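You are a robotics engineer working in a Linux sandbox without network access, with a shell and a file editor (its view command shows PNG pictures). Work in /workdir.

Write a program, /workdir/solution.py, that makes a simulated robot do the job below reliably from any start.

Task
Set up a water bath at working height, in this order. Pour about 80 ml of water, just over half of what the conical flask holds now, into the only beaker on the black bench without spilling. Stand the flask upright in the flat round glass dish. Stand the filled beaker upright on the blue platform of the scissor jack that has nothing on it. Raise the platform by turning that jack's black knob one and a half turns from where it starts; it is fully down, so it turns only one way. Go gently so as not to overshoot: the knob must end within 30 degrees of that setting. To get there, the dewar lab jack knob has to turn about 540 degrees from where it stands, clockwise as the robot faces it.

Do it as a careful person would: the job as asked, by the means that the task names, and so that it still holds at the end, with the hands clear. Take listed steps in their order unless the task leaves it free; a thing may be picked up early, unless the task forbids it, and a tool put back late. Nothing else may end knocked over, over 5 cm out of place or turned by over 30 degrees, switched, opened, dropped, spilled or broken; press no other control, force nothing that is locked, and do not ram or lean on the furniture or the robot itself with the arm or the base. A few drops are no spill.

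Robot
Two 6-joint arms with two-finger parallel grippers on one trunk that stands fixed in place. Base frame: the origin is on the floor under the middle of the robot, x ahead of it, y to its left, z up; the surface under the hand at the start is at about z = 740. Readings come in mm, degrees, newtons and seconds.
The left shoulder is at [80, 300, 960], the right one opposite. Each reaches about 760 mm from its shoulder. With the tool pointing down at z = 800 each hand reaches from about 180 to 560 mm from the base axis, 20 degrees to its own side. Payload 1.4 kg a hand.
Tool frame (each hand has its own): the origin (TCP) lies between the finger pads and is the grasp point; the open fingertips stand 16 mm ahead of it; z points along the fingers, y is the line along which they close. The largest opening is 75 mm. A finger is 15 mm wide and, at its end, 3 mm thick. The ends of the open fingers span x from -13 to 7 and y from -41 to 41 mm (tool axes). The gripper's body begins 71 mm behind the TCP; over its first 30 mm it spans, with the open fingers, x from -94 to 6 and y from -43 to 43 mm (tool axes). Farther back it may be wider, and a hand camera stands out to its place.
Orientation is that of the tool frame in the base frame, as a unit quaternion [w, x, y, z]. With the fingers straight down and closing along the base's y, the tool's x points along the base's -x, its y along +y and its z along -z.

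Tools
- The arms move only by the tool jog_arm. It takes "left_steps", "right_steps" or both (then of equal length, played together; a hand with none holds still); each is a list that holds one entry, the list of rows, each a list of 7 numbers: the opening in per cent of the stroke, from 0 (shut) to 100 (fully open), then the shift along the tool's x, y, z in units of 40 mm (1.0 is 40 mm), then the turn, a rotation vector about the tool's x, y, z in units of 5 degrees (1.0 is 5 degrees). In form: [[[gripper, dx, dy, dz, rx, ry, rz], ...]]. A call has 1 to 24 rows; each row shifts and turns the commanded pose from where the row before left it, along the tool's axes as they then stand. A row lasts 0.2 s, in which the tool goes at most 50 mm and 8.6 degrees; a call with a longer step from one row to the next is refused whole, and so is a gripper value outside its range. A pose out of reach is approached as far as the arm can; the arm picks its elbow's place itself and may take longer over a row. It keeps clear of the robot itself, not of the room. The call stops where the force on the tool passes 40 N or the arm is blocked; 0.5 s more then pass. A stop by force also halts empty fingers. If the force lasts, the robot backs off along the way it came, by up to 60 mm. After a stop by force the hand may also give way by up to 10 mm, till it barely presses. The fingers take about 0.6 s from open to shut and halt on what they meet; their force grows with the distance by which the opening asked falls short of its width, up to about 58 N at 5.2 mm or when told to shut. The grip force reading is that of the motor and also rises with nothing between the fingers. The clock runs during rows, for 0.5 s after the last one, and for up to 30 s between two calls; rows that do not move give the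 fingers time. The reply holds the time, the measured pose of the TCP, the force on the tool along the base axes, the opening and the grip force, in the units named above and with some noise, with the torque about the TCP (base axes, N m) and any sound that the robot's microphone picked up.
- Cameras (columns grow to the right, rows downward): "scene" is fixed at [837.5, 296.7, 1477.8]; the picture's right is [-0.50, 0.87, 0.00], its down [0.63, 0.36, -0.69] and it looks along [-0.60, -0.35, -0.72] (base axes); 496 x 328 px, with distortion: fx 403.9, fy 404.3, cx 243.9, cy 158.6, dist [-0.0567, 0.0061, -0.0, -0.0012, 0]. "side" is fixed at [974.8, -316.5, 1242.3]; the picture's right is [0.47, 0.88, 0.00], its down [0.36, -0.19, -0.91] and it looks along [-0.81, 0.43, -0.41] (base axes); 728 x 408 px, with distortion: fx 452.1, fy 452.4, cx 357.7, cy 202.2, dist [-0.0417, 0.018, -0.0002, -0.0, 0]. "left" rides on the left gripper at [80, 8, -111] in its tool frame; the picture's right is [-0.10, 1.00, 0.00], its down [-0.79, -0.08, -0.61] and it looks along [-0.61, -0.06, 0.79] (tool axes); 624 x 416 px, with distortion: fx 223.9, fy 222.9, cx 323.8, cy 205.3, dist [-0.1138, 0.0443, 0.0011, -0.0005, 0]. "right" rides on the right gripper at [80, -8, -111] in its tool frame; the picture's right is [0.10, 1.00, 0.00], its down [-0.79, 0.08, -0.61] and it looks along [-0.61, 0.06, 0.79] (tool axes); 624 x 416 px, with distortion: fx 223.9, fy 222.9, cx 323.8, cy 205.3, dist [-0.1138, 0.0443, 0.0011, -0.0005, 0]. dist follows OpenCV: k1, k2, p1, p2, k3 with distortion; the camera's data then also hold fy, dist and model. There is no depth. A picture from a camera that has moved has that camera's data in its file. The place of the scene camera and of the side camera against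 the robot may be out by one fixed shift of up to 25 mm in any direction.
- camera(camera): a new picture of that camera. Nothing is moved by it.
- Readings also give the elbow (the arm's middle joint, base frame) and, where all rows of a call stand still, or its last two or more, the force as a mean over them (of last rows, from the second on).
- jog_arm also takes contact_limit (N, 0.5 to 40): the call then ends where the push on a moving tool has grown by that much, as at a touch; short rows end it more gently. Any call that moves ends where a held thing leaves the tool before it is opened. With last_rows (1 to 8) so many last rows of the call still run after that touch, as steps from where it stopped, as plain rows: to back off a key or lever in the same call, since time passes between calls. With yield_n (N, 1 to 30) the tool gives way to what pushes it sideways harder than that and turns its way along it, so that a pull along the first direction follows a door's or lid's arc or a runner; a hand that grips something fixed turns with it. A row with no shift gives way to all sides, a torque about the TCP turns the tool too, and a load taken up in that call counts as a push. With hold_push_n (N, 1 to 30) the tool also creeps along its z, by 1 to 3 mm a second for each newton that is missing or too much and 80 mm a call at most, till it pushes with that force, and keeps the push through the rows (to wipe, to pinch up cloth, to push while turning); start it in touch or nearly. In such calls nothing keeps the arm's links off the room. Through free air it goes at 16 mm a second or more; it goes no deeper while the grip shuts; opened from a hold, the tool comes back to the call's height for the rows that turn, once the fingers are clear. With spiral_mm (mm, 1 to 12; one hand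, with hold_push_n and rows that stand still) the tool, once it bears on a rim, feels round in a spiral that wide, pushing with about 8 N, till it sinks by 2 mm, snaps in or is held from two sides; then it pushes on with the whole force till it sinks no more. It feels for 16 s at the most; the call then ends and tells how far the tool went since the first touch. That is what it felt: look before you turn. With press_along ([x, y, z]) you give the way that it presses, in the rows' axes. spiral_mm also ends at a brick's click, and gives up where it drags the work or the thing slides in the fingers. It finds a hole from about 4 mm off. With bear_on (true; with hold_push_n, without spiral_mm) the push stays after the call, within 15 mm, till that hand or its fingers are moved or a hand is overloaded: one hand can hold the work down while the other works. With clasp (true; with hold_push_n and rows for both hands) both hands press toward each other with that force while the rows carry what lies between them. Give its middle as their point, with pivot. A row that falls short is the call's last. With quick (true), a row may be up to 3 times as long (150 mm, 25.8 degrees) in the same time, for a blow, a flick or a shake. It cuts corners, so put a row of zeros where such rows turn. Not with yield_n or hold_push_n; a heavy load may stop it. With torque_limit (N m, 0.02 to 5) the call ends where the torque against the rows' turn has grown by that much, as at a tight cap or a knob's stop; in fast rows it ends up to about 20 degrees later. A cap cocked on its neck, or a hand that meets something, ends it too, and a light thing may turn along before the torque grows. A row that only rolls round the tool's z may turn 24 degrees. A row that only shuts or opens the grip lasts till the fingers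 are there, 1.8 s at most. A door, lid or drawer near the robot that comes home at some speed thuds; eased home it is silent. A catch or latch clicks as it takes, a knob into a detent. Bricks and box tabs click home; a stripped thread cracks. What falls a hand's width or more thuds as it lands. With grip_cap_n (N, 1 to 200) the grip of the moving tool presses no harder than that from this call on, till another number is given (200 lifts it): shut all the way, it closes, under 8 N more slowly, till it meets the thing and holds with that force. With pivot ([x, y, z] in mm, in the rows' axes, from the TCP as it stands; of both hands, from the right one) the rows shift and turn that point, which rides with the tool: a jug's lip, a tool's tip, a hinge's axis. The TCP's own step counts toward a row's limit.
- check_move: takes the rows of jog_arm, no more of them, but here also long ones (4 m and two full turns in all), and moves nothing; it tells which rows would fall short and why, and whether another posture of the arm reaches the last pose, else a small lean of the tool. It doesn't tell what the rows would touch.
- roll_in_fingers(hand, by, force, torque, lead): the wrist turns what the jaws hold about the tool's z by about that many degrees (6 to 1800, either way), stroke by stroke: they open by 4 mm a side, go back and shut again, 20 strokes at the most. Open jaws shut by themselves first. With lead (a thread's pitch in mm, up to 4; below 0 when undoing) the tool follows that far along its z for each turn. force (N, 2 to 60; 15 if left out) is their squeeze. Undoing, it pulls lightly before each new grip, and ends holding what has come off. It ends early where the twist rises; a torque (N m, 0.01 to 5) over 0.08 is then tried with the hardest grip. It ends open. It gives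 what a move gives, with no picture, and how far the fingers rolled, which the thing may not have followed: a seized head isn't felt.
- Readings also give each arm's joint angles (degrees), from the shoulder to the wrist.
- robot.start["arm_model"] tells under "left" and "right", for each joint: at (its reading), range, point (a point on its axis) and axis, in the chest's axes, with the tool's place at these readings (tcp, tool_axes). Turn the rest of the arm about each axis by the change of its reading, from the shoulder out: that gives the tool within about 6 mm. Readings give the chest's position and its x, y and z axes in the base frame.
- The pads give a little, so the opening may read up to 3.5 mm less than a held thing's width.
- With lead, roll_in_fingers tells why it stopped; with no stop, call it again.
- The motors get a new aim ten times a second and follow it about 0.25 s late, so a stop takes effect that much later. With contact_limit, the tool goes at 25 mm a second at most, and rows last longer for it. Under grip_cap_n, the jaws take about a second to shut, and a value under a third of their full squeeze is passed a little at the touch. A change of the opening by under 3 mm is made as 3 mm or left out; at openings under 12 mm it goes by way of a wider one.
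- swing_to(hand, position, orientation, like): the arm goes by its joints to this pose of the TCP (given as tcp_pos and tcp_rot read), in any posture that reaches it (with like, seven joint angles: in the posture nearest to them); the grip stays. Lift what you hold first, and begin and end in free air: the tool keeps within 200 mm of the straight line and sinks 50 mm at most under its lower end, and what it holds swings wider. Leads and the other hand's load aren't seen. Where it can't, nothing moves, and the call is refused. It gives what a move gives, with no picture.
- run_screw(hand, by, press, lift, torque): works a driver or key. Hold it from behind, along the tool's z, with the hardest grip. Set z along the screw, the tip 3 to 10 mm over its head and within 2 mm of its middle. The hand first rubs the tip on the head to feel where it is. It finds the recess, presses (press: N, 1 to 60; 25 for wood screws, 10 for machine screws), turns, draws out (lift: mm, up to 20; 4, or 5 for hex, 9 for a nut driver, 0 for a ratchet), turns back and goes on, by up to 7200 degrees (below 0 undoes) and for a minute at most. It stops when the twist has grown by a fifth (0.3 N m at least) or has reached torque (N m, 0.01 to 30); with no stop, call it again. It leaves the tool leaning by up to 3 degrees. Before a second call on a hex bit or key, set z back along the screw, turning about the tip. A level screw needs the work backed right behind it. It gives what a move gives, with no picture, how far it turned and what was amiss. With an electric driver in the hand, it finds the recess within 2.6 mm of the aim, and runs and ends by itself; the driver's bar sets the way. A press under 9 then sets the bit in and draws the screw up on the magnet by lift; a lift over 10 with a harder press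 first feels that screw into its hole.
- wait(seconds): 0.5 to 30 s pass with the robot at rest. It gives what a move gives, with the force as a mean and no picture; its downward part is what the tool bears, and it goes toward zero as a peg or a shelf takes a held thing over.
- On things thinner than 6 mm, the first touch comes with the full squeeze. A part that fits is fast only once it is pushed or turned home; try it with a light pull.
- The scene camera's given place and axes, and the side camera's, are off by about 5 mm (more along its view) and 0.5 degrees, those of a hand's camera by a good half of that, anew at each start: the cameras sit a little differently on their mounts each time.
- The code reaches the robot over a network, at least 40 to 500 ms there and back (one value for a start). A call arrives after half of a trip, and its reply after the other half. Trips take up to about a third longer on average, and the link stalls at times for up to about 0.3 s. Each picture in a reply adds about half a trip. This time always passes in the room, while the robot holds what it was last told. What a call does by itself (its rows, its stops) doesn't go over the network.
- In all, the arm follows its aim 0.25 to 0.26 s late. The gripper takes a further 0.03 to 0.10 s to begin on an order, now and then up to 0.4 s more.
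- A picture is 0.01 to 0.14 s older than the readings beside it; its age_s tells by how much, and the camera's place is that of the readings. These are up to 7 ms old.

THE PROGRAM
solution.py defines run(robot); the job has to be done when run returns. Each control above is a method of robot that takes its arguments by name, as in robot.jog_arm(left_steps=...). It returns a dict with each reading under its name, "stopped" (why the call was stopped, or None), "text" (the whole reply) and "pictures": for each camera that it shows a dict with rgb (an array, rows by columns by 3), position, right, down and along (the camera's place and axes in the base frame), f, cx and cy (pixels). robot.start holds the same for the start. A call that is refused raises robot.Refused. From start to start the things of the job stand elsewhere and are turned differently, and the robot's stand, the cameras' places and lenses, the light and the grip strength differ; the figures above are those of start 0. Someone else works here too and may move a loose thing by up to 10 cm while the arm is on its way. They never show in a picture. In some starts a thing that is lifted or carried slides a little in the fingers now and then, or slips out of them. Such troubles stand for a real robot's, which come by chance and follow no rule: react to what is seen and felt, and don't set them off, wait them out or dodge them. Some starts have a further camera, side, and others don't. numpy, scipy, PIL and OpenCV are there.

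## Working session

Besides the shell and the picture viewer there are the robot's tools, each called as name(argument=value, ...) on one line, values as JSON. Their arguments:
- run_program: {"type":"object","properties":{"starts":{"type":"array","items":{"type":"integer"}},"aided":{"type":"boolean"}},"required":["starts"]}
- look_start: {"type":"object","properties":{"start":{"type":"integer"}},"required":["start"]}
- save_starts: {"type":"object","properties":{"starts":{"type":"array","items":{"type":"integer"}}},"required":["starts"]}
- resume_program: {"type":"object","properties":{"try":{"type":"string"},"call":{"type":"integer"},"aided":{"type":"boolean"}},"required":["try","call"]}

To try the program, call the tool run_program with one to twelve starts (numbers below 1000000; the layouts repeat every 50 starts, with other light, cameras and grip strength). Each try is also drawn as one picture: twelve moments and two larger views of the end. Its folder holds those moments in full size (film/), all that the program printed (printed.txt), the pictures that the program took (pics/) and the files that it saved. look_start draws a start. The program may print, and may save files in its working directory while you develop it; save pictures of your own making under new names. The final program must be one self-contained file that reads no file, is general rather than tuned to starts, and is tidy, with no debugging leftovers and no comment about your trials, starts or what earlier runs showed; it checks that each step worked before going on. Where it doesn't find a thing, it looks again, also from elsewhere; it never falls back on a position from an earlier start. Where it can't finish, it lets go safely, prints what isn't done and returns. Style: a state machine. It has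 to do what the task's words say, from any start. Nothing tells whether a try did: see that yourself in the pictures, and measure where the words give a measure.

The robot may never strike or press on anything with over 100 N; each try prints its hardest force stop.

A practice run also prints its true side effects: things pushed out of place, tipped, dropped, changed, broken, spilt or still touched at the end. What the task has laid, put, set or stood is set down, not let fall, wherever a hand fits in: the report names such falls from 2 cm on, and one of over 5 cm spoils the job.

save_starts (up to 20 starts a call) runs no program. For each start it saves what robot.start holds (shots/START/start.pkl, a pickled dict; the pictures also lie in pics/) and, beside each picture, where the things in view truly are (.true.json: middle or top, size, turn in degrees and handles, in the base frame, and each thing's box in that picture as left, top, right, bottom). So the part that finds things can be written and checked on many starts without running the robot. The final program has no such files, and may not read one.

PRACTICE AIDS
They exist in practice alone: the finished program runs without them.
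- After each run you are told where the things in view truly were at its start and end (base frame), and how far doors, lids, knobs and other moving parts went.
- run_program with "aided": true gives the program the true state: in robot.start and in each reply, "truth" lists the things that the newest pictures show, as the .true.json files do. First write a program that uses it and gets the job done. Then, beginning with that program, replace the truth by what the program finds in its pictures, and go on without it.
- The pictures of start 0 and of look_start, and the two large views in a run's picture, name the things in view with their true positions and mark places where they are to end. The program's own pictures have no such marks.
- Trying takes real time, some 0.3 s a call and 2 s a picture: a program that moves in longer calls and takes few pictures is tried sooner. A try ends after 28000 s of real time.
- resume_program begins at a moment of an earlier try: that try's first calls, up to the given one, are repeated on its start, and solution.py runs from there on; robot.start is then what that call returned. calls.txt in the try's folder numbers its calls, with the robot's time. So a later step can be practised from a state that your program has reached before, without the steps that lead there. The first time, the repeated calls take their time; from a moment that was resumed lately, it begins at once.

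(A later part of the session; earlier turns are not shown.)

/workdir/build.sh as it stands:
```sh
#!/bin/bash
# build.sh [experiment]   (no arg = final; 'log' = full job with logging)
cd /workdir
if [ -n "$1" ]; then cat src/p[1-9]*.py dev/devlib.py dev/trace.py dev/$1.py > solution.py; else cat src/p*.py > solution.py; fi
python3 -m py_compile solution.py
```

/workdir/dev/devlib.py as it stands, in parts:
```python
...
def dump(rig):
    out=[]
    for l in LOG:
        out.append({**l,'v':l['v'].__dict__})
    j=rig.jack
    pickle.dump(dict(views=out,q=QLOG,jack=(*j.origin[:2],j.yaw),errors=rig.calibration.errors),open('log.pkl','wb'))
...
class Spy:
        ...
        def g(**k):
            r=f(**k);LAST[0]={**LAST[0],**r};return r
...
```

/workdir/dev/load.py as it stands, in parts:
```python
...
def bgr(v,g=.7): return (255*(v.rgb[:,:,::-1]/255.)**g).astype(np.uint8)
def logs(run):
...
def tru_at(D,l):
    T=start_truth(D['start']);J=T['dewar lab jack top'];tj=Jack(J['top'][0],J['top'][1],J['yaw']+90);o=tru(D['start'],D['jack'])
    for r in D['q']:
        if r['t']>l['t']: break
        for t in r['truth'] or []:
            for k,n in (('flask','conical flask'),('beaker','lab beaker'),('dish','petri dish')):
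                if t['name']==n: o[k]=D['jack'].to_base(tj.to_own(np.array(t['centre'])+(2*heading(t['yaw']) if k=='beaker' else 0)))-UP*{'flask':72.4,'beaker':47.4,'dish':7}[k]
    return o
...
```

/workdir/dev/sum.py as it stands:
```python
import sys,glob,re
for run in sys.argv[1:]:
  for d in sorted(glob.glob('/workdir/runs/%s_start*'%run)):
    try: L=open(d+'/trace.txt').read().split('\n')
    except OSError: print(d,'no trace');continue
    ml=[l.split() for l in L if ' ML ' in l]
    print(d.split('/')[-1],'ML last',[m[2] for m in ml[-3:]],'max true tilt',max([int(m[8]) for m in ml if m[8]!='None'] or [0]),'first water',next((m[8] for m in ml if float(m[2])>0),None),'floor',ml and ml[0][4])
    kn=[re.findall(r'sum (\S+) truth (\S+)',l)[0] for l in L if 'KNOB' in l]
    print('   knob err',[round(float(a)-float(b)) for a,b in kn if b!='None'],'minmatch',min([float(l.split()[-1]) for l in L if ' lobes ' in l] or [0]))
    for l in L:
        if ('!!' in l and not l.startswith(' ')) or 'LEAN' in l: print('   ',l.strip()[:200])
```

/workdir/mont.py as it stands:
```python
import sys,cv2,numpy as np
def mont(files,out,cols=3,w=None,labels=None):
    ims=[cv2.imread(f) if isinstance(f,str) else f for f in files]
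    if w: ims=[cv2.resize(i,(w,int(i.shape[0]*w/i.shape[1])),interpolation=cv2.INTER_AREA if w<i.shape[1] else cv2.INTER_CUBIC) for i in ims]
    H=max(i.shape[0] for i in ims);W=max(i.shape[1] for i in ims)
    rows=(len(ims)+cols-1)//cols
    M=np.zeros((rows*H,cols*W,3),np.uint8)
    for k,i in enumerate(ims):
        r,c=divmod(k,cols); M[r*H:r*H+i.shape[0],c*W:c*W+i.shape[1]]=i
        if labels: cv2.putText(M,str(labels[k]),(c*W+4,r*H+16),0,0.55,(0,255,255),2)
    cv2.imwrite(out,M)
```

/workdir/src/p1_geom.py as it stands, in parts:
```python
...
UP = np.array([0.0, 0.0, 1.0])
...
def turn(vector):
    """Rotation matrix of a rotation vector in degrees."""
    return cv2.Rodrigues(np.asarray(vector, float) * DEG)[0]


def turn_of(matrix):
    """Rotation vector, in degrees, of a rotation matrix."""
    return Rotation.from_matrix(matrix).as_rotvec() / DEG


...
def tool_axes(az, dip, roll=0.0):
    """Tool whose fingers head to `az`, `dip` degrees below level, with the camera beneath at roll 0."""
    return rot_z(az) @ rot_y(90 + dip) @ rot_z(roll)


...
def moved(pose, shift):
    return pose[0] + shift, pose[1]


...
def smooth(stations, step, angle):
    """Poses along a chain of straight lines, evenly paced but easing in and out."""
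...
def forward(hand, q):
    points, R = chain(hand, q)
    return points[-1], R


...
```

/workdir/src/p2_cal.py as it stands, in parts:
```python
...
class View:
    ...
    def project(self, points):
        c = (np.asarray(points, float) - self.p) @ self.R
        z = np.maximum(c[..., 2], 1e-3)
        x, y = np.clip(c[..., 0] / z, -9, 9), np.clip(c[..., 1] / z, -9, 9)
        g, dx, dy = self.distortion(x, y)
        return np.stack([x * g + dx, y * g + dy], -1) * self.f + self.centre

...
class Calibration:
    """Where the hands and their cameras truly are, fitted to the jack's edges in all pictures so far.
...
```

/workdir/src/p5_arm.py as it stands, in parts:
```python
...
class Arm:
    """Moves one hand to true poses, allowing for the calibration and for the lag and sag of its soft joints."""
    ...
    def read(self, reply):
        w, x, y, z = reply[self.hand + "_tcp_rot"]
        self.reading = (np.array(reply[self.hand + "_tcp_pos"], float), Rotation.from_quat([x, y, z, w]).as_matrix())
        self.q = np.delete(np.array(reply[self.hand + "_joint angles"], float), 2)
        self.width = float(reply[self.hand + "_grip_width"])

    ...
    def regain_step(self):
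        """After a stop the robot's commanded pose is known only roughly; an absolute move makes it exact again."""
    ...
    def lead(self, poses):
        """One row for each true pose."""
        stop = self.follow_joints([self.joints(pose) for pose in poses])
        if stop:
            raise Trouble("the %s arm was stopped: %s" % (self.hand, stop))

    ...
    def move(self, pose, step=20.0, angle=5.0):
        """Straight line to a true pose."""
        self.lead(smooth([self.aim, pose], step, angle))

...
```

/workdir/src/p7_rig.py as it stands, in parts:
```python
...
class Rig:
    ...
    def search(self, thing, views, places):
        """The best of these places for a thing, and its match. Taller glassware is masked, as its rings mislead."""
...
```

```bash
cd /workdir; python3 dev/sum.py 041 | grep -v "knob err" | cut -c1-190 | grep -v "does not run"; grep " ML " runs/041_start140/trace.txt | head -50 | awk '{printf "%s:%s@%s/%s f%s  ", $1,int($3+.5), $7,$9,$5}'; ls -la runs/041_start140/log.pkl; cat > dev/gv.py <<'EOF'
exec(open('/workdir/dev/load.py').read())
D=logs(sys.argv[1]);V=[l for l in D['views'] if l['tag'].endswith('fill')]
idx=eval(sys.argv[2]);P=tru_at(D,V[0])['beaker'];ims=[]
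for i in idx:
    v=V[i]['v'];u=v.project(P+40*UP).astype(int);im=cv2.copyMakeBorder(bgr(v),100,100,100,100,0)
    ims.append(cv2.resize(im[u[1]+100-75:u[1]+100+65,u[0]+100-60:u[0]+100+60],None,fx=3,fy=3,interpolation=cv2.INTER_CUBIC))
top=np.hstack(ims);full=bgr(V[idx[-1]]['v'])
cv2.imwrite('/tmp/g.png',np.vstack([top,cv2.copyMakeBorder(full,0,0,0,top.shape[1]-full.shape[1],0)]))
EOF
python3 dev/gv.py 041_start140 '[0,10,13,19]'
```

```text
041_start138 ML last ['80.1', '80.1', '80.1'] max true tilt 89 first water 82 floor 3.25
    350 LEAN m 1.13 [ 323.   -204.19  751.5 ] [0. 2. 0.] true 1
041_start139 ML last ['80.1', '80.1', '79.3'] max true tilt 90 first water 84 floor 3.25
    293 LEAN m 1.14 [ 393.21 -277.15  751.5 ] [-1.  1.  0.] true 1
041_start140 ML last ['67.9', '67.9', '67.9'] max true tilt 105 first water 84 floor 3.25
    3419 recover !! Trouble('there is no free way for the flask')
    3421 recover !! Trouble('there is no free way for the flask')
041_start141 ML last ['75.8', '75.8', '75.8'] max true tilt 89 first water 84 floor 3.75
    301 LEAN m 1.14 [ 328.79 -291.49  751.5 ] [0. 0. 0.] true 0
041_start142 ML last ['78.4', '78.4', '78.4'] max true tilt 89 first water 83 floor 3.75
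    323 LEAN m 1.08 [ 455.75 -175.91  751.5 ] [ 0. -1.  0.] true 1
041_start143 ML last ['81.0', '81.0', '81.0'] max true tilt 90 first water 83 floor 3.50
    312 LEAN m 1.14 [ 459.18 -239.18  751.5 ] [-2.  3.  0.] true 1
108:0@71.6/70 f3.25  112:0@73.3/72 f3.25  115:0@75.4/74 f3.25  119:0@77.4/75 f3.25  122:0@79.1/77 f3.25  126:0@80.9/79 f3.25  130:0@82.4/80 f3.25  133:0@84.1/82 f3.25  137:24@85.8/84 f3.25  140:33@87.1/85 f3.25  144:42@88.6/86 f3.25  147:58@90.0/88 f3.25  152:62@90.4/88 f3.25  152:65@90.4/88 f3.25  157:69@91.6/89 f3.25  157:67@91.6/89 f3.25  161:66@92.2/90 f3.25  161:67@92.2/90 f3.25  166:64@92.6/90 f3.25  166:67@92.6/90 f3.25  171:67@93.2/91 f3.25  171:68@93.2/91 f3.25  176:68@93.7/91 f3.25  176:68@93.7/91 f3.25  180:68@94.2/92 f3.25  180:68@94.2/92 f3.25  185:67@94.3/92 f3.25  185:68@94.3/92 f3.25  190:70@95.4/93 f3.25  190:71@95.4/93 f3.25  195:71@95.6/93 f3.25  195:71@95.6/93 f3.25  199:71@96.2/94 f3.25  199:71@96.2/94 f3.25  204:71@96.6/94 f3.25  204:71@96.6/94 f3.25  208:71@96.7/94 f3.25  208:71@96.7/94 f3.25  213:71@97.3/95 f3.25  213:71@97.3/95 f3.25  218:71@97.6/95 f3.25  218:71@97.6/95 f3.25  222:71@98.1/96 f3.25  222:71@98.1/96 f3.25  227:71@98.7/96 f3.25  227:71@98.7/96 f3.25  232:71@99.0/96 f3.25  232:71@99.0/96 f3.25  236:71@99.2/97 f3.25  236:71@99.2/97 f3.25  -rw-r--r-- 1 agent agent 532770221 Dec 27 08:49 runs/041_start140/log.pkl
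```

View /tmp/g.png

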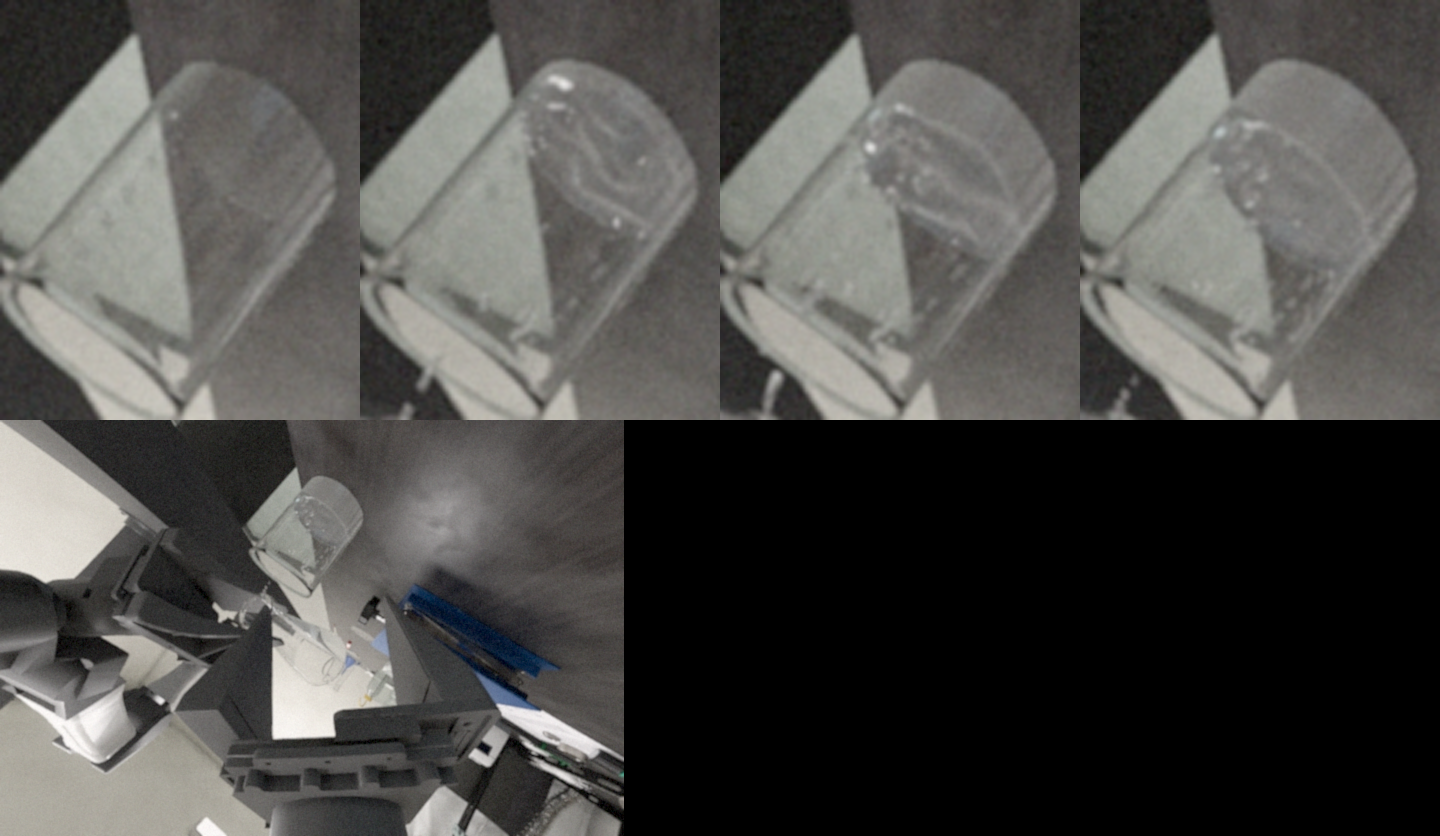

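```bash
cd /workdir; grep -v " ML " runs/041_start140/trace.txt | tail -32 | cut -c1-180; grep "take \|let_go" runs/041_start140/trace.txt | cut -c1-150
```

```text
  3069 FIT flask foot shift [-5.5  0.   6. ] ddip -3.0 m 0.58 true tilt 57
  3069 FIT flask foot shift [  6.5  -1.  -11.7] ddip 3.0 m 0.24 true tilt 57
  3069 check_grip ['right'] ->  [(35.3, np.float64(15.4))]
3069 FIT flask foot shift [-5.5 -1.   6. ] ddip -3.0 m 0.77 true tilt 57
3069 FIT flask foot shift [27.7  0.   8.5] ddip 15.0 m 0.60 true tilt 57
3069 FIT flask foot shift [-5.5  0.   6. ] ddip -3.0 m 0.58 true tilt 57
3069 FIT flask foot shift [53.9 -1.  19.1] ddip 30.0 m 0.53 true tilt 57
  3070 spot ['beaker'] -> [277.57 113.3  740.  ] 
  3404 fill !! Trouble('the water does not run')
3413 FIT flask foot shift [0. 0. 6.] ddip 0.0 m 0.79 true tilt 55
3413 FIT flask foot shift [57.   1.  24.7] ddip 33.0 m 0.52 true tilt 55
3413 FIT flask foot shift [0. 0. 5.] ddip 0.0 m 0.58 true tilt 55
3413 FIT flask foot shift [52.9 -1.  20.8] ddip 30.0 m 0.49 true tilt 55
3413 pour !! Trouble('the water does not run')
  3414 free_hand ['left'] -> None 
        3419 carry !! Trouble('there is no free way for the flask')
      3419 lower !! Trouble('there is no free way for the flask')
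    3419 stand !! Trouble('there is no free way for the flask')
  3419 free_hand !! Trouble('there is no free way for the flask')
3419 recover !! Trouble('there is no free way for the flask')
  3420 free_hand ['left'] -> None 
        3421 carry !! Trouble('there is no free way for the flask')
      3421 lower !! Trouble('there is no free way for the flask')
    3421 stand !! Trouble('there is no free way for the flask')
  3421 free_hand !! Trouble('there is no free way for the flask')
3421 recover !! Trouble('there is no free way for the flask')
  3422 free_hand ['left'] -> None 
        3423 carry !! Trouble('there is no free way for the flask')
      3423 lower !! Trouble('there is no free way for the flask')
    3423 stand !! Trouble('there is no free way for the flask')
  3423 free_hand !! Trouble('there is no free way for the flask')
3423 withdraw [] -> None 
  86 take ['right', 'flask', 15] -> None [(35.6, np.float64(15.3))]
      325 let_go ['right'] -> None [('conical', [514.0, -236.0, 812.0], 0), ('lab bea', [275.0, 112.0, 787.0], 0), ('petri d', [363.0, -352.0, 747.0],
  383 take ['right', 'flask', 15] -> None [(35.3, np.float64(14.6))]
      762 let_go ['right'] -> None [('conical', [524.0, -236.0, 812.0], 0), ('lab bea', [275.0, 112.0, 787.0], 0), ('petri d', [363.0, -352.0, 747.0],
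  822 take ['right', 'flask', 15] -> None [(36.1, np.float64(15.3))]
      1204 let_go ['right'] -> None [('conical', [533.0, -246.0, 812.0], 0), ('lab bea', [275.0, 112.0, 787.0], 0), ('petri d', [363.0, -352.0, 747.0]
  1265 take ['right', 'flask', 15] -> None [(35.3, np.float64(15.3))]
      1647 let_go ['right'] -> None [('conical', [539.0, -260.0, 812.0], 0), ('lab bea', [275.0, 112.0, 787.0], 0), ('petri d', [363.0, -352.0, 747.0]
  1708 take ['right', 'flask', 15] -> None [(35.6, np.float64(15.4))]
      2092 let_go ['right'] -> None [('conical', [550.0, -286.0, 812.0], 0), ('lab bea', [275.0, 112.0, 787.0], 0), ('petri d', [363.0, -352.0, 747.0]
  2154 take ['right', 'flask', 15] -> None [(35.8, np.float64(15.1))]
      2538 let_go ['right'] -> None [('conical', [556.0, -316.0, 812.0], 0), ('lab bea', [275.0, 112.0, 787.0], 0), ('petri d', [363.0, -352.0, 747.0]
  2604 take ['right', 'flask', 15] -> None [(35.8, np.float64(15.3))]
      2990 let_go ['right'] -> None [('conical', [556.0, -348.0, 812.0], 0), ('lab bea', [275.0, 112.0, 787.0], 0), ('petri d', [363.0, -352.0, 747.0]
  3055 take ['right', 'flask', 15] -> None [(35.3, np.float64(15.4))]
```

```bash
cd /workdir; grep -v " ML " runs/041_start140/trace.txt | awk '$1>2500 && $1<3060' | cut -c1-170; cat dev/q.py; python3 dev/q.py 041_start140 2965 2992 2>&1 | cut -c1-220
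```

```text
  2502 fill !! Trouble('the water does not run')
2511 FIT flask foot shift [-5.9 -1.   4.2] ddip -3.0 m 0.83 true tilt 55
2511 FIT flask foot shift [65.5 -1.  26.2] ddip 36.0 m 0.55 true tilt 55
2511 FIT flask foot shift [0. 0. 3.] ddip 0.0 m 0.56 true tilt 55
2511 FIT flask foot shift [45.3  1.  14.6] ddip 24.0 m 0.49 true tilt 55
2511 pour !! Trouble('the water does not run')
  2512 free_hand ['left'] -> None 
      2523 FIT flask foot shift [ 6.3 -1.  -2.8] ddip 3.0 m 0.44 true tilt 4
      2523 FIT flask foot shift [ -7.    1.  -17.8] ddip -3.0 m 0.16 true tilt 4
        2531 touch_down ['right'] -> 741.9652020018078 
      2531 lower ['right'] -> True 
      2538 let_go ['right'] -> None [('conical', [556.0, -316.0, 812.0], 0), ('lab bea', [275.0, 112.0, 787.0], 0), ('petri d', [363.0, -352.0, 747.0], 0)]
    2538 stand ['right'] -> None 
  2538 free_hand ['right'] -> None 
  2572 survey [] -> None {'beaker': [277.8, 111.5, 740.0], 'dish': [369.0, -351.0, 740.0], 'flask': [559.5, -313.0, 740.0]}
2572 recover [] -> next_step 
    2580 spot ['beaker'] -> [277.06 110.46 740.  ] 
  2580 locate ['beaker', 'left'] -> [277.06 110.46 740.  ] 
2580 arrange [] -> pour 
      2586 spot ['flask'] -> [ 561.29 -314.27  740.  ] 
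    2604 FIT flask foot shift [-6.   0.   1.6] ddip -3.0 m 0.41 true tilt 1
    2604 FIT flask foot shift [ -6.9  -1.  -16.3] ddip -3.0 m 0.08 true tilt 1
    2604 check_grip ['right'] ->  [(35.8, np.float64(15.3))]
  2604 take ['right', 'flask', 15] -> None [(35.8, np.float64(15.3))]
  2618 FIT flask foot shift [-5.8  0.   6.1] ddip -3.0 m 0.55 true tilt 57
  2618 FIT flask foot shift [ -6.7  -1.  -11.8] ddip -3.0 m 0.20 true tilt 57
  2618 check_grip ['right'] ->  [(35.8, np.float64(15.3))]
2618 FIT flask foot shift [-11.5  -1.    6.6] ddip -6.0 m 0.80 true tilt 57
2618 FIT flask foot shift [54.9  1.  21. ] ddip 30.0 m 0.59 true tilt 57
2618 FIT flask foot shift [12.1 -1.   0.7] ddip 6.0 m 0.56 true tilt 57
2618 FIT flask foot shift [60.3 -1.  23.1] ddip 33.0 m 0.55 true tilt 57
  2619 spot ['beaker'] -> [277.31 112.71 740.  ] 
  2952 fill !! Trouble('the water does not run')
2960 FIT flask foot shift [-0. -1.  6.] ddip 0.0 m 0.83 true tilt 54
2960 FIT flask foot shift [59.8  0.  24. ] ddip 33.0 m 0.59 true tilt 54
2960 FIT flask foot shift [ 5.9 -1.   4.2] ddip 3.0 m 0.58 true tilt 54
2960 FIT flask foot shift [69.7 -1.  30. ] ddip 39.0 m 0.54 true tilt 54
2960 pour !! Trouble('the water does not run')
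  2962 free_hand ['left'] -> None 
      2974 FIT flask foot shift [-6.  -1.   1.6] ddip -3.0 m 0.43 true tilt 2
      2974 FIT flask foot shift [ -0.   -1.  -16.5] ddip 0.0 m 0.13 true tilt 2
        2982 touch_down ['right'] -> 740.258996670584 
      2982 lower ['right'] -> True 
      2990 let_go ['right'] -> None [('conical', [556.0, -348.0, 812.0], 0), ('lab bea', [275.0, 112.0, 787.0], 0), ('petri d', [363.0, -352.0, 747.0], 0)]
    2990 stand ['right'] -> None 
  2990 free_hand ['right'] -> None 
  3024 survey [] -> None {'beaker': [277.3, 111.8, 740.0], 'dish': [369.6, -350.7, 740.0], 'flask': [560.9, -344.4, 740.0]}
3024 recover [] -> next_step 
    3032 spot ['beaker'] -> [276.82 111.3  740.  ] 
  3032 locate ['beaker', 'left'] -> [276.82 111.3  740.  ] 
3032 arrange [] -> pour 
      3038 spot ['flask'] -> [ 562.87 -345.44  740.  ] 
    3055 FIT flask foot shift [0. 0. 3.] ddip 0.0 m 0.40 true tilt 2
    3055 FIT flask foot shift [  6.5  -1.  -11.7] ddip 3.0 m 0.15 true tilt 2
    3055 check_grip ['right'] ->  [(35.3, np.float64(15.4))]
  3055 take ['right', 'flask', 15] -> None [(35.3, np.float64(15.4))]
exec(open('/workdir/dev/load.py').read())
def show(D,t0=0,t1=1e9,hand=None,names=('conical flask','lab beaker','petri dish')):
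    for r in D['q']:
        if t0<=r['t']<=t1 and (hand is None or r['hand']==hand):
            o=[(t['name'][:3],t['centre'],t['tilt']) for t in r['truth'] or [] if t['name'] in names]
            print('%.1f'%r['t'],r['hand'][0],'/'.join(r['tag'].split('/')[-2:]),'n',r['n'],'p',r['pose'][0].round(1),'w',r['width'],'F',r['force'],r['stopped'] or '',*o)
if __name__=='__main__':
    D=logs(sys.argv[1] if '_' in sys.argv[1] else int(sys.argv[1]));show(D,float(sys.argv[2]),float(sys.argv[3]),sys.argv[4] if len(sys.argv)>4 else None)
2972.7 r lower/carry n 44 p [ 578.4 -319.4  892.6] w 35.8 F [-1.1  2.4  2.5]  ('con', [572.0, -317.0, 849.0], 2) ('lab', [275.0, 112.0, 787.0], 0) ('pet', [363.0, -352.0, 747.0], 0)
2973.7 r stand/lower n 2 p [ 578.4 -319.4  892.6] w 35.8 F [-0.71  2.94  1.55]  ('con', [572.0, -317.0, 849.0], 2) ('lab', [275.0, 112.0, 787.0], 0) ('pet', [363.0, -352.0, 747.0], 0)
2975.3 r stand/lower n 5 p [ 579.  -320.5  882. ] w 35.8 F [-0.6  2.1  1.8]  ('con', [572.0, -318.0, 838.0], 3) ('lab', [275.0, 112.0, 787.0], 0) ('pet', [363.0, -352.0, 747.0], 0)
2976.3 r stand/lower n 2 p [ 562.3 -329.3  883.3] w 35.8 F [ 4.  -0.6 -3.3]  ('con', [556.0, -333.0, 839.0], 1) ('lab', [275.0, 112.0, 787.0], 0) ('pet', [363.0, -352.0, 747.0], 0)
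2977.2 r stand/lower n 2 p [ 561.6 -313.5  872.1] w 35.8 F [-2.8  0.9  0.3]  ('con', [555.0, -316.0, 829.0], 1) ('lab', [275.0, 112.0, 787.0], 0) ('pet', [363.0, -352.0, 747.0], 0)
2979.2 r lower/touch_down n 7 p [ 562.8 -313.4  858.8] w 35.8 F [-1.8  0.2  0.7]  ('con', [556.0, -316.0, 815.0], 1) ('lab', [275.0, 112.0, 787.0], 0) ('pet', [363.0, -352.0, 747.0], 0)
2980.1 r lower/touch_down n 2 p [ 562.9 -313.4  856.8] w 35.8 F [-2.2 -0.1  1.2]  ('con', [556.0, -316.0, 813.0], 1) ('lab', [275.0, 112.0, 787.0], 0) ('pet', [363.0, -352.0, 747.0], 0)
2981.1 r lower/touch_down n 2 p [ 564.  -313.6  856.4] w 35.8 F [-2.2 -0.6  1.1]  ('con', [557.0, -316.0, 813.0], 1) ('lab', [275.0, 112.0, 787.0], 0) ('pet', [363.0, -352.0, 747.0], 0)
2982.0 r lower/touch_down n 2 p [ 564.9 -313.8  856.1] w 35.8 F [-2.3  0.5  1.8]  ('con', [559.0, -316.0, 813.0], 1) ('lab', [275.0, 112.0, 787.0], 0) ('pet', [363.0, -352.0, 747.0], 0)
2985.6 r stand/let_go n 15 p [ 562.3 -348.2  856.5] w 35.8 F [ 1.5  0.8 -1.7]  ('con', [556.0, -348.0, 813.0], 0) ('lab', [275.0, 112.0, 787.0], 0) ('pet', [363.0, -352.0, 747.0], 0)
2986.7 r stand/let_go n 2 p [ 562.3 -350.4  857.6] w 74.6 F [ 1.97  0.4  -2.32]  ('con', [556.0, -348.0, 812.0], 0) ('lab', [275.0, 112.0, 787.0], 0) ('pet', [363.0, -352.0, 747.0], 0)
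2989.8 r stand/let_go n 13 p [ 488.5 -347.2  879.6] w 74.6 F [ 3.6  0.1 -3.3]  ('con', [556.0, -348.0, 812.0], 0) ('lab', [275.0, 112.0, 787.0], 0) ('pet', [363.0, -352.0, 747.0], 0)
```

```bash
cd /workdir; cat > dev/drift.py <<'EOF'
exec(open('/workdir/dev/load.py').read())
def rows(run,hand):
    D=pickle.load(open(f'/workdir/runs/{run}/log.pkl','rb'));out=[]
    for r in D['q']:
        if r['hand']!=hand or r['cmd'] is None: continue
        a,b=forward(hand,r['cmd']),forward(hand,r['q'])
        out.append((r['t'],r['tag'],r['n'],b[0]-a[0],turn_of(b[1]@a[1].T),r['q']-r['cmd'],r['stopped']))
    return out
if __name__=='__main__':
    R=rows(sys.argv[1],sys.argv[2]);pat=sys.argv[3];t0,t1=map(float,sys.argv[4:6]) if len(sys.argv)>4 else (0,1e9)
    import re
    for t,tag,n,dp,dr,dq,s in R:
        if re.search(pat,tag) and t0<=t<=t1: print('%.0f'%t,'/'.join(tag.split('/')[-2:]),n,dp.round(1),dr.round(1),dq.round(1),s or '')
EOF
python3 dev/drift.py 041_start140 right '(recover/survey|prepare/survey)$' | awk '$3>4' | awk 'NR%4==0' | cut -c1-150; python3 dev/drift.py 041_start140 right . 1180 1420 | awk '$3>2 || NR%6==0' | cut -c1-150 | head -70
```

```text
56 prepare/survey 7 [-1.2 -1.1 -0.4] [-0.2 -0.1 -0.5] [-0.  -0.4  0.5 -0.3  0.4  0.3] 
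355 recover/survey 7 [-3.1 -2.8  0.4] [-0.2 -0.1 -0.4] [-0.4 -0.7  0.6 -0.1  0.2 -0.1] 
793 recover/survey 7 [-3.8 -7.7  0.1] [-0.3 -0.4 -0.9] [-1.2 -1.   1.1 -0.6  0.  -0.4] 
1235 recover/survey 7 [ -5.3 -12.8   0.4] [-0.6 -0.5 -1.4] [-2.  -1.3  1.4 -0.8  0.  -0.8] 
1679 recover/survey 7 [ -6.9 -17.7  -0.3] [-1.1 -0.2 -1.3] [-2.7 -1.3  1.5 -0.7  0.  -1.7] 
2125 recover/survey 7 [ -8.4 -21.5   1.7] [-1.6 -0.3 -1.9] [-3.1 -1.5  1.3 -0.5  0.6 -1.9] 
2572 recover/survey 7 [ -6.6 -23.2   3.9] [-1.6 -0.1 -2. ] [-3.3 -0.7 -0.1  0.3  0.5 -1.9] 
3024 recover/survey 7 [ -7.  -25.5   6.1] [-2.2 -0.3 -2.2] [-3.4 -0.8 -0.4  0.4  1.  -2.2] 
1188 lower/carry 38 [ -6.3 -16.9  -5.9] [-1.3  1.8 -0.9] [-2.  -0.9  1.2  1.4 -0.8 -1.2] 
1191 stand/lower 5 [ -5.1 -18.3  -5.2] [-1.3  1.7 -1. ] [-2.2 -0.8  1.1  1.4 -0.9 -1.3] 
1194 stand/lower 2 [ -4.7 -18.9 -11.2] [-1.  2. -1.] [-2.4  0.3  1.2  0.4 -1.2 -1. ] 
1196 lower/touch_down 8 [ -6.7 -18.6  -7.9] [-1.1  2.1 -0.9] [-2.3 -0.7  1.5  1.2 -1.2 -1. ] 
1200 stand/let_go 7 [ -0.  -11.6  -0.5] [ 0.4 -0.2 -0.3] [-1.9  0.   0.7 -1.1 -1.6 -0.2] 
1204 stand/let_go 13 [ -1.2 -16.5  -0.3] [-0.7 -0.  -0.8] [-2.8 -0.4  1.1 -1.  -1.8 -1.4] 
1211 recover 13 [ -6.6 -12.8   0.1] [-0.7 -0.1 -1.1] [-2.  -1.2  1.2 -0.3  0.  -1.1] 
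1226 recover/survey 7 [ -3.8 -15.2   4.8] [-0.9 -0.9 -1.7] [-2.6 -1.6  0.6  0.2  0.6 -1. ] 
1229 recover/survey 7 [ -1.5 -11.6   1.6] [-0.3 -0.6 -0.6] [-2.7 -0.2 -0.2 -0.2 -0.2 -2.1] 
1232 recover/survey 5 [ -7.1 -14.1  -0.5] [-0.2  0.5 -0.7] [-2.6 -1.6  1.6  0.2 -0.4 -1.9] 
1235 recover/survey 7 [ -5.3 -12.8   0.4] [-0.6 -0.5 -1.4] [-2.  -1.3  1.4 -0.8  0.  -0.8] 
1247 take/close_in 10 [ -0.4 -17.9   5. ] [-0.5 -0.6 -1.4] [-2.6 -1.3  0.6  0.2 -0.4 -1.3] 
1250 take/close_in 6 [ -5.8 -18.3   0. ] [-0.6  0.2 -1.1] [-2.4 -1.3  1.6  0.  -0.5 -1.4] 
1254 take/close_in 9 [ -0.6 -18.1   4.3] [-0.8 -0.5 -0.9] [-2.7 -1.1  0.7  0.  -1.5 -1.4] 
1257 take/close_in 9 [ -2.5 -18.3   3.7] [-0.6 -0.8 -0.8] [-2.5 -1.   1.6 -1.4 -1.4 -1.1] 
1259 take/close_in 2 [  1.  -16.6   7.9] [-0.6 -1.2 -1. ] [-2.2 -1.3  0.9 -0.7 -0.9 -1.1] 
1262 pour/take 5 [ -6.8 -16.3 -14.1] [-0.2  2.6 -1.2] [-2.2  0.6  0.8  1.2 -1.  -0.3] 
1264 pour/take 7 [ -9.4 -17.7 -17.1] [-0.3  2.6 -1.2] [-2.3  0.6  1.7  0.3 -1.1 -0.4] 
1277 pour/carry 38 [ -0.3 -14.8  -8.6] [-0.3  1.2 -0.9] [-0.9 -1.6  3.2 -0.5 -0.8  0.8] 
1278 pour/check_grip 2 [ -0.3 -14.8  -8.6] [-0.3  1.2 -0.9] [-0.9 -1.6  3.2 -0.5 -0.8  0.8] 
1284 fill/tip_to 16 [  0.3 -13.8  -7. ] [ 0.7  1.4 -0.7] [-1.  -1.7  3.7 -1.7 -1.4  0.8] 
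1286 fill/tip_to 4 [  1.4 -14.7  -7.2] [ 0.6  1.3 -0.9] [-1.1 -1.7  3.8 -1.7 -1.3  0.9] 
1291 fill/tip_to 4 [  1.5 -14.7  -8. ] [ 0.6  1.2 -0.8] [-1.  -1.6  4.  -2.1 -1.3  0.7] 
1295 fill/tip_to 4 [  1.3 -15.1  -8. ] [ 0.1  1.3 -0.7] [-1.  -1.6  3.8 -1.6 -1.3  0.5] 
1300 fill/tip_to 4 [  0.5 -13.6  -7.4] [ 0.1  1.2 -0.8] [-0.8 -1.3  3.3 -1.1 -1.   0.8] 
1304 fill/tip_to 4 [  1.1 -13.7  -7.8] [ 0.2  1.1 -0.8] [-0.9 -1.4  3.4 -1.5 -1.1  0.7] 
1309 fill/tip_to 4 [  1.1 -13.7  -7.8] [ 0.6  1.3 -0.8] [-1.  -1.6  3.7 -1.9 -1.4  0.8] 
1314 fill/tip_to 4 [  1.5 -14.5  -7.8] [ 0.3  1.4 -0.7] [-1.1 -1.6  3.7 -1.7 -1.4  0.6] 
1318 fill/tip_to 4 [  2.2 -14.8  -6.7] [ 0.3  1.4 -0.9] [-1.1 -1.7  3.5 -1.3 -1.3  0.7] 
1323 fill/tip_to 4 [  1.3 -14.4  -6.9] [ 0.5  1.4 -0.7] [-1.  -1.8  3.8 -1.7 -1.4  0.7] 
1328 fill/tip_to 4 [  1.5 -14.7  -8.2] [ 0.1  1.3 -0.8] [-1.  -1.5  3.6 -1.5 -1.2  0.7] 
1332 fill/tip_to 4 [  2.1 -14.8  -7.7] [ 0.5  1.2 -0.9] [-1.1 -1.6  3.8 -1.9 -1.2  0.7] 
1337 fill/tip_to 4 [  1.7 -14.5  -7.8] [ 0.7  1.4 -0.8] [-1.1 -1.8  4.  -2.2 -1.4  0.7] 
1341 fill/tip_to 4 [  1.4 -14.5  -7.8] [ 0.5  1.5 -0.8] [-1.  -1.7  3.8 -1.7 -1.5  0.7] 
1346 fill/tip_to 4 [  1.5 -13.6  -6.7] [ 0.4  1.5 -0.8] [-1.  -1.7  3.4 -1.3 -1.5  0.7] 
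1350 fill/tip_to 4 [  1.5 -14.8  -7.1] [ 0.1  1.4 -0.9] [-1.  -1.6  3.5 -1.2 -1.3  0.8] 
1355 fill/tip_to 4 [  1.9 -14.6  -7. ] [ 0.4  1.5 -0.8] [-1.1 -1.8  3.8 -1.6 -1.5  0.7] 
1360 fill/tip_to 4 [  2.  -15.   -6.6] [ 0.2  1.3 -0.9] [-1.1 -1.7  3.7 -1.4 -1.3  0.7] 
1364 fill/tip_to 4 [  1.2 -13.7  -5.3] [ 0.7  1.3 -0.7] [-0.9 -2.   3.8 -1.6 -1.4  0.7] 
1369 fill/tip_to 4 [  1.8 -14.2  -6.8] [ 0.4  1.3 -0.7] [-1.  -1.7  3.8 -1.7 -1.4  0.5] 
1374 fill/tip_to 4 [  2.1 -14.8  -7.5] [ 0.4  1.5 -0.9] [-1.1 -1.7  3.8 -1.6 -1.5  0.7] 
1378 fill/tip_to 4 [  2.2 -14.2  -6.9] [ 0.3  1.4 -0.9] [-1.1 -1.5  3.4 -1.2 -1.4  0.8] 
1383 fill/tip_to 4 [  1.7 -14.   -7.7] [ 0.5  1.6 -0.7] [-1.  -1.7  3.7 -1.6 -1.6  0.7] 
1387 fill/tip_to 4 [  2.2 -14.5  -7.4] [ 0.3  1.6 -0.7] [-1.1 -1.7  3.7 -1.6 -1.6  0.5] 
1392 fill/tip_to 4 [  1.8 -15.4  -8.4] [ 0.1  1.7 -0.8] [-1.1 -1.7  3.9 -1.5 -1.6  0.6] 
1397 fill/tip_to 4 [  1.7 -14.5  -7.3] [-0.   1.4 -1. ] [-1.  -1.4  3.3 -0.9 -1.2  0.9] 
1401 fill/tip_to 4 [  1.9 -14.2  -7.6] [ 0.3  1.6 -0.9] [-1.  -1.6  3.5 -1.3 -1.5  0.8] 
1406 fill/tip_to 4 [  1.9 -14.5  -7.5] [ 0.4  1.4 -0.8] [-1.  -1.7  3.9 -1.7 -1.4  0.7] 
1410 fill/tip_to 4 [  2.  -14.6  -7.6] [ 0.9  1.6 -0.8] [-1.1 -1.9  4.2 -2.2 -1.7  0.8] 
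1415 fill/tip_to 4 [  2.  -14.8  -7.8] [ 0.6  1.5 -1.1] [-1.  -1.7  3.8 -1.6 -1.5  1.1] 
1420 fill/tip_to 4 [  1.7 -14.7  -8.4] [ 0.4  1.6 -1. ] [-1.  -1.5  3.6 -1.3 -1.6  1. ] 
```

```bash
cd /workdir; for h in left right; do python3 dev/drift.py 039_start119 $h 'stroke$' | awk 'NR%24==1' | cut -c1-150; done; echo; for r in 039_start119 039_start124 040_start130 040_start135 041_start138; do for h in left right; do python3 dev/drift.py $r $h 'withdraw|prepare/survey$' | tail -2 | cut -c1-150; done; done
```

```text
503 turn_knob/stroke 15 [ 1.1 -4.2 -4.5] [-0.4  0.7 -0.4] [ 0.6  0.5  0.3 -0.1 -0.2  0.4] 
508 turn_knob/stroke 16 [ 1.2 -2.   4.8] [ 0.  -0.3 -0.2] [-0.2 -0.5 -0.1  0.3  0.1 -0. ] 
578 turn_knob/stroke 7 [ 3.1 -1.7  4. ] [ 0.3 -0.4  0. ] [-0.3 -0.  -0.9  0.5 -0.1 -0.4] 
645 turn_knob/stroke 7 [ 3.5 -2.9  4. ] [ 0.5 -0.2  0.3] [-0.5 -0.  -0.9  0.5 -0.4 -0.9] 
712 turn_knob/stroke 7 [ 4.2 -4.8  3.7] [ 0.5 -0.5  0.2] [-0.8 -0.7  0.5 -0.4 -0.3 -1. ] 
778 turn_knob/stroke 7 [ 5.  -6.   1.2] [ 0.3 -0.4  0.1] [-0.9 -0.2  0.1 -0.4 -0.1 -1. ] 
845 turn_knob/stroke 7 [ 6.9 -6.4  3.7] [ 0.4 -0.8  0. ] [-1.  -0.3 -0.3 -0.3 -0.1 -1. ] 
913 turn_knob/stroke 7 [ 7.9 -7.4  4.4] [ 0.5 -0.7  0.1] [-1.2 -0.  -1.   0.2 -0.2 -1.3] 
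977 turn_knob/stroke 6 [ 7.8 -9.8  3.5] [ 0.7 -1.   0.3] [-1.4 -1.2  1.3 -1.3 -0.4 -1.7] 

59 prepare/survey 13 [ 0.6 -4.7 -0.3] [-0.3  0.5 -0.4] [ 0.7  0.5 -0.6  0.7 -0.   0.4] 
995 withdraw 15 [ 0.4 -4.3 -5. ] [-0.4  0.7 -0.4] [ 0.6  0.3  0.6 -0.2 -0.2  0.4] 
74 prepare/survey 8 [-1.5  2.2  0.3] [-0.1 -0.3 -0.4] [ 0.5 -0.7  0.7 -0.4  0.5  0.7] 
999 withdraw 15 [10.4 -6.2 -1.1] [-0.1 -1.1  1.1] [-1.1  1.3 -0.5 -1.9 -1.3 -1.8] 
50 prepare/survey 2 [-3.2  0.8 -0.5] [-0.3  0.5 -0.3] [-0.3 -0.3  0.4  0.3 -0.5 -0.5] 
53 prepare/survey 7 [-0.3 -0.2 -1. ] [-0.1 -0.   0.1] [-0.  -0.2  0.4 -0.3 -0.   0.2] 
68 prepare/survey 9 [-0.9  0.8 -4.2] [-0.1  0.5 -0.2] [ 0.3 -0.   0.8 -0.3  0.4  0.3] 
1028 withdraw 17 [-7.3  0.9 -4.9] [ 0.2  0.1 -0.2] [-0.1 -1.8  2.9 -1.  -0.2  0.2] 
48 prepare/survey 2 [-1.7 -1.1 -1.5] [-0.1  0.7 -0.1] [ 0.1  0.3 -0.1  0.4 -0.2  0.1] 
51 prepare/survey 7 [-3.2 -1.9 -0. ] [ 0.1 -0.1  0.3] [ 0.4 -0.9  0.9 -0.2  0.5  0.5] 
64 prepare/survey 9 [-1.   1.   1.2] [-0.  -0.1 -0. ] [ 0.2 -0.3  0.   0.1  0.2  0.2] 
893 withdraw 18 [-3.7  2.2 -1.1] [-0.1  0.6 -0.4] [ 0.5 -0.3  0.3  0.6  0.6  0.7] 
59 prepare/survey 8 [ 1.9 -0.7 -4.2] [0.2 0.5 0.2] [ 0.4  0.6  0.2 -0.3  0.5  0.3] 
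802 withdraw 16 [ 1.7 -1.9 -1.6] [-0.2 -0.2 -0.4] [ 0.2  0.1  0.4 -0.6 -0.3 -0.1] 
73 prepare/survey 8 [ 1.4  2.6 -4.8] [ 0.2  0.4 -0.2] [ 0.5  0.3  0.7 -0.6  0.2  0.7] 
806 withdraw 15 [ 0.3  0.2 -3.9] [ 0.1  0.1 -0.2] [ 0.1 -0.1  1.  -0.8  0.1  0.3] 
42 prepare/survey 2 [-3.1  1.8  1. ] [-0.2  0.1 -0.2] [-0.3 -0.7  0.5  0.2 -0.4 -0.4] 
45 prepare/survey 8 [-0.1  1.8 -5. ] [-0.2  0.5  0. ] [-0.4  0.2  0.8 -0.5 -0.3 -0.2] 
56 prepare/survey 8 [-1.7  1.8 -5.5] [-0.1  0.5 -0.4] [ 0.5 -0.3  1.4 -0.6  0.7  0.6] 
860 withdraw 15 [ 6.4 -2.6 -6.5] [0.  0.4 0.2] [-0.3  1.4  0.  -1.  -0.3 -0.4] 
```

```bash
cd /workdir; ls runs/039_start119; sed -n '1,6p;400,404p' runs/039_start119/calls.txt | cut -c1-400; python3 -c "
import pickle
D=pickle.load(open('runs/039_start119/log.pkl','rb'));print(D['q'][50].keys())"
```

```text
calls.txt
film
film.png
log.pkl
pics
printed.txt
solution.py
trace.txt
1 0.9 s jog_arm
2 3.3 s jog_arm
3 4.4 s jog_arm
4 6.8 s jog_arm
5 9.3 s jog_arm
6 10.7 s jog_arm
400 725.7 s camera
401 728.3 s jog_arm
402 730.8 s jog_arm
403 732.3 s jog_arm
404 734.9 s jog_arm
dict_keys(['tag', 'hand', 'cmd', 'q', 'target', 'dir', 'sag', 'n', 'force', 't', 'width', 'truth', 'pose', 'stopped', 'grasp', 'mass', 'aim', 'gf'])
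```

```bash
cd /workdir; cat > dev/e11.py <<'EOF'
def run(robot):
    spy=Spy(robot);arm=Arm(spy,'right',Calibration());ROWS=[]
    jog=robot.jog_arm
    class R2:
        start=robot.start;Refused=robot.Refused
        def jog_arm(s,**k):
            r=jog(**k);ROWS.append((TAG[0],k['right_steps'][0],r['right_tcp_pos'],r['right_tcp_rot'],r['right_joint angles']));return r
        def swing_to(s,**k):
            r=robot.swing_to(**k);ROWS.append(('swing',k,r['right_tcp_pos'],r['right_tcp_rot'],r['right_joint angles']));return r
    arm.robot=R2()
    home=(np.array([400.,-300,1000]),tool_axes(0,60));arm.move(home)
    def show(n):
        arm.move(moved(home,[10,10,10]));arm.move(home);print(n,(arm.reading[0]-home[0])@home[1],turn_of(home[1].T@arm.reading[1]))
    def sync(): arm.in_step=False;arm.regain_step();show('sync')
    sync()
    for name,a,b in (('dx .004',[.104,0,0,0,0,0],[-.1,0,0,0,0,0]),('dx .0004',[.1004,0,0,0,0,0],[-.1,0,0,0,0,0]),('rx .004',[0,0,0,.504,0,0],[0,0,0,-.5,0,0]),('tiny dx',[.002,0,0,0,0,0],[.002,0,0,0,0,0])):
        TAG[0]=name
        for _ in range(10): arm.robot.jog_arm(right_steps=[[[100,*a],[100,*b]]*12])
        show(name);sync()
    for name,step,ang,size in (('loop big',20,5,1),('loop fine',4,1,.5)):
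        TAG[0]=name
        st=[(home[0]+size*np.array(d),home[1]@turn(size*np.array(w))) for d,w in (((0,0,0),(0,0,0)),((60,30,0),(0,25,0)),((0,80,40),(25,10,20)),((-30,0,40),(0,-15,30)),((0,0,0),(0,0,0)))]
        for i in range(12):
            arm.lead(smooth(st,step,ang))
            if i%4==3: show(name)
        sync()
    pickle.dump(ROWS,open('rows.pkl','wb'))
EOF
./build.sh e11
```

```text
(no output)
```

run_program(starts=[1], aided=true)

```text
start 1: the program ran to its end; ended at 551 s after 142 calls; force stops 0; side effects: none; picture: runs/042_start1/film.png
truly, at the start (base frame, mm): conical flask middle [534.0, -299.0, 812.0], turned 147.0 degrees; lab beaker middle [366.0, 138.0, 787.0], turned -170.0 degrees; petri dish middle [375.0, -276.0, 747.0], turned 138.0 degrees; dewar lab jack top top [530.0, -50.0, 796.0], turned -90.0 degrees; dewar lab jack knob middle [433.0, -50.0, 768.0], turned to -0.0 degrees (shut 0.0, open 5040.0); wiping cloth middle [407.0, 428.0, 741.0], its own corners [[284.0, 554.0, 741.0], [280.0, 315.0, 741.0], [521.0, 308.0, 741.0], [526.0, 547.0, 741.0]], 100% lying open; lid middle [590.0, 310.0, 829.0], turned -90.0 degrees; lid middle [590.0, 390.0, 829.0], turned -90.0 degrees; silica sand jar middle [590.0, 310.0, 786.0], turned -90.0 degrees; silica gel jar middle [590.0, 390.0, 786.0], turned -90.0 degrees; soapy water tray middle [578.0, -450.0, 761.0], turned -90.0 degrees; dewar lab jack thrust collar middle [440.0, -50.0, 768.0], slid to -0.0 (shut -2.0, open 70.0); dewar lab jack upper inner arm middle [498.0, -50.0, 779.0], turned to -0.0 degrees (shut -2.0, open 62.0); dewar lab jack lower inner arm middle [486.0, -50.0, 764.0], turned to -0.0 degrees (shut -2.0, open 62.0);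 dewar lab jack platform middle [530.0, -50.0, 793.0], slid to -0.0 (shut 0.0, open 126.0); front organiser lid middle [697.0, 227.0, 896.0], turned to -0.0 degrees (shut 0.0, open 100.0)
truly, at the end (base frame, mm): conical flask middle [534.0, -299.0, 812.0], turned 147.0 degrees; lab beaker middle [366.0, 138.0, 787.0], turned -170.0 degrees; petri dish middle [375.0, -276.0, 747.0], turned 138.0 degrees; dewar lab jack top top [530.0, -50.0, 796.0], turned -90.0 degrees; dewar lab jack knob middle [433.0, -50.0, 768.0], turned to -0.0 degrees (shut 0.0, open 5040.0); wiping cloth middle [407.0, 428.0, 741.0], its own corners [[284.0, 554.0, 741.0], [280.0, 315.0, 741.0], [521.0, 308.0, 741.0], [526.0, 547.0, 741.0]], 100% lying open; lid middle [590.0, 310.0, 829.0], turned -90.0 degrees; lid middle [590.0, 390.0, 829.0], turned -90.0 degrees; silica sand jar middle [590.0, 310.0, 786.0], turned -90.0 degrees; silica gel jar middle [590.0, 390.0, 786.0], turned -90.0 degrees; front organiser lid middle [697.0, 227.0, 896.0], turned to -0.0 degrees (shut 0.0, open 100.0); soapy water tray middle [578.0, -450.0, 761.0], turned -90.0 degrees; dewar lab jack thrust collar middle [440.0, -50.0, 768.0], slid to -0.0 (shut -2.0, open 70.0); dewar lab jack upper inner arm middle [498.0, -50.0, 779.0], turned to -0.0 degrees (shut -2.0, open 62.0); dewar lab jack platform middle [530.0, -50.0, 793.0], slid to -0.0 (shut 0.0, open 126.0); dewar lab jack lower inner arm middle [486.0, -50.0, 764.0], turned to -0.0 degrees (shut -2.0, open 62.0)
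truly, parts that move: dewar lab jack knob turns from 0 (shut) to 5040 (open) degrees: -0 at the start, -0 to -0 on the way, -0 at the end; dewar lab jack thrust collar slides from -2 (shut) to 70 (open) mm: -0 at the start, -0 to -0 on the way, -0 at the end; dewar lab jack upper inner arm turns from -2 (shut) to 62 (open) degrees: -0 at the start, -0 to -0 on the way, -0 at the end; dewar lab jack lower inner arm turns from -2 (shut) to 62 (open) degrees: -0 at the start, -0 to -0 on the way, -0 at the end; dewar lab jack platform slides from 0 (shut) to 126 (open) mm: -0 at the start, -0 to -0 on the way, -0 at the end; front organiser lid turns from 0 (shut) to 100 (open) degrees: -0 at the start, -0 to -0 on the way, -0 at the end; second organiser lid turns from 0 (shut) to 100 (open) degrees: -0 at the start, -0 to -0 on the way, -0 at the end; dewar lab jack upper outer arm turns from -2 (shut) to 62 (open) degrees: -0 at the start, -0 to -0 on the way, -0 at the end
sync [-0.08 -1.4   0.86] [-0.03 -0.02 -0.11]
dx .004 [24.67  0.5  -1.08] [-0.08 -0.02  0.14]
sync [ 0.88  1.3  -1.08] [ 0.11  0.34 -0.03]
dx .0004 [ 1.65  0.5  -0.14] [-0.03  0.09 -0.11]
sync [1.14 0.5  0.38] [0.03 0.34 0.11]
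rx .004 [ 0.73  0.   -0.54] [ 2.25 -0.16 -0.01]
sync [0.96 0.4  0.26] [ 0.08  0.34 -0.14]
tiny dx [25.48  0.    0.53] [0.03 0.34 0.11]
sync [ 0.63 -0.4   0.1 ] [0.   0.09 0.  ]
loop big [ 0.26  0.5  -0.15] [-0.3  0.2  0.2]
loop big [-1.49  0.   -0.18] [-0.35 -0.02  0.45]
loop big [-4.09  0.4   1.32] [-0.55 -0.16  0.62]
sync [ 0.64 -0.8   0.9 ] [ 0.11  0.09 -0.03]
loop fine [ 2.59 -1.8  -0.92] [ 0.37 -0.74  0.49]
loop fine [ 6.25 -4.7  -0.38] [ 0.88 -1.21  1.07]
loop fine [ 7.99 -5.2  -0.57] [ 1.16 -2.52  1.23]
sync [1.64 0.6  1.25] [0.03 0.09 0.11]
```

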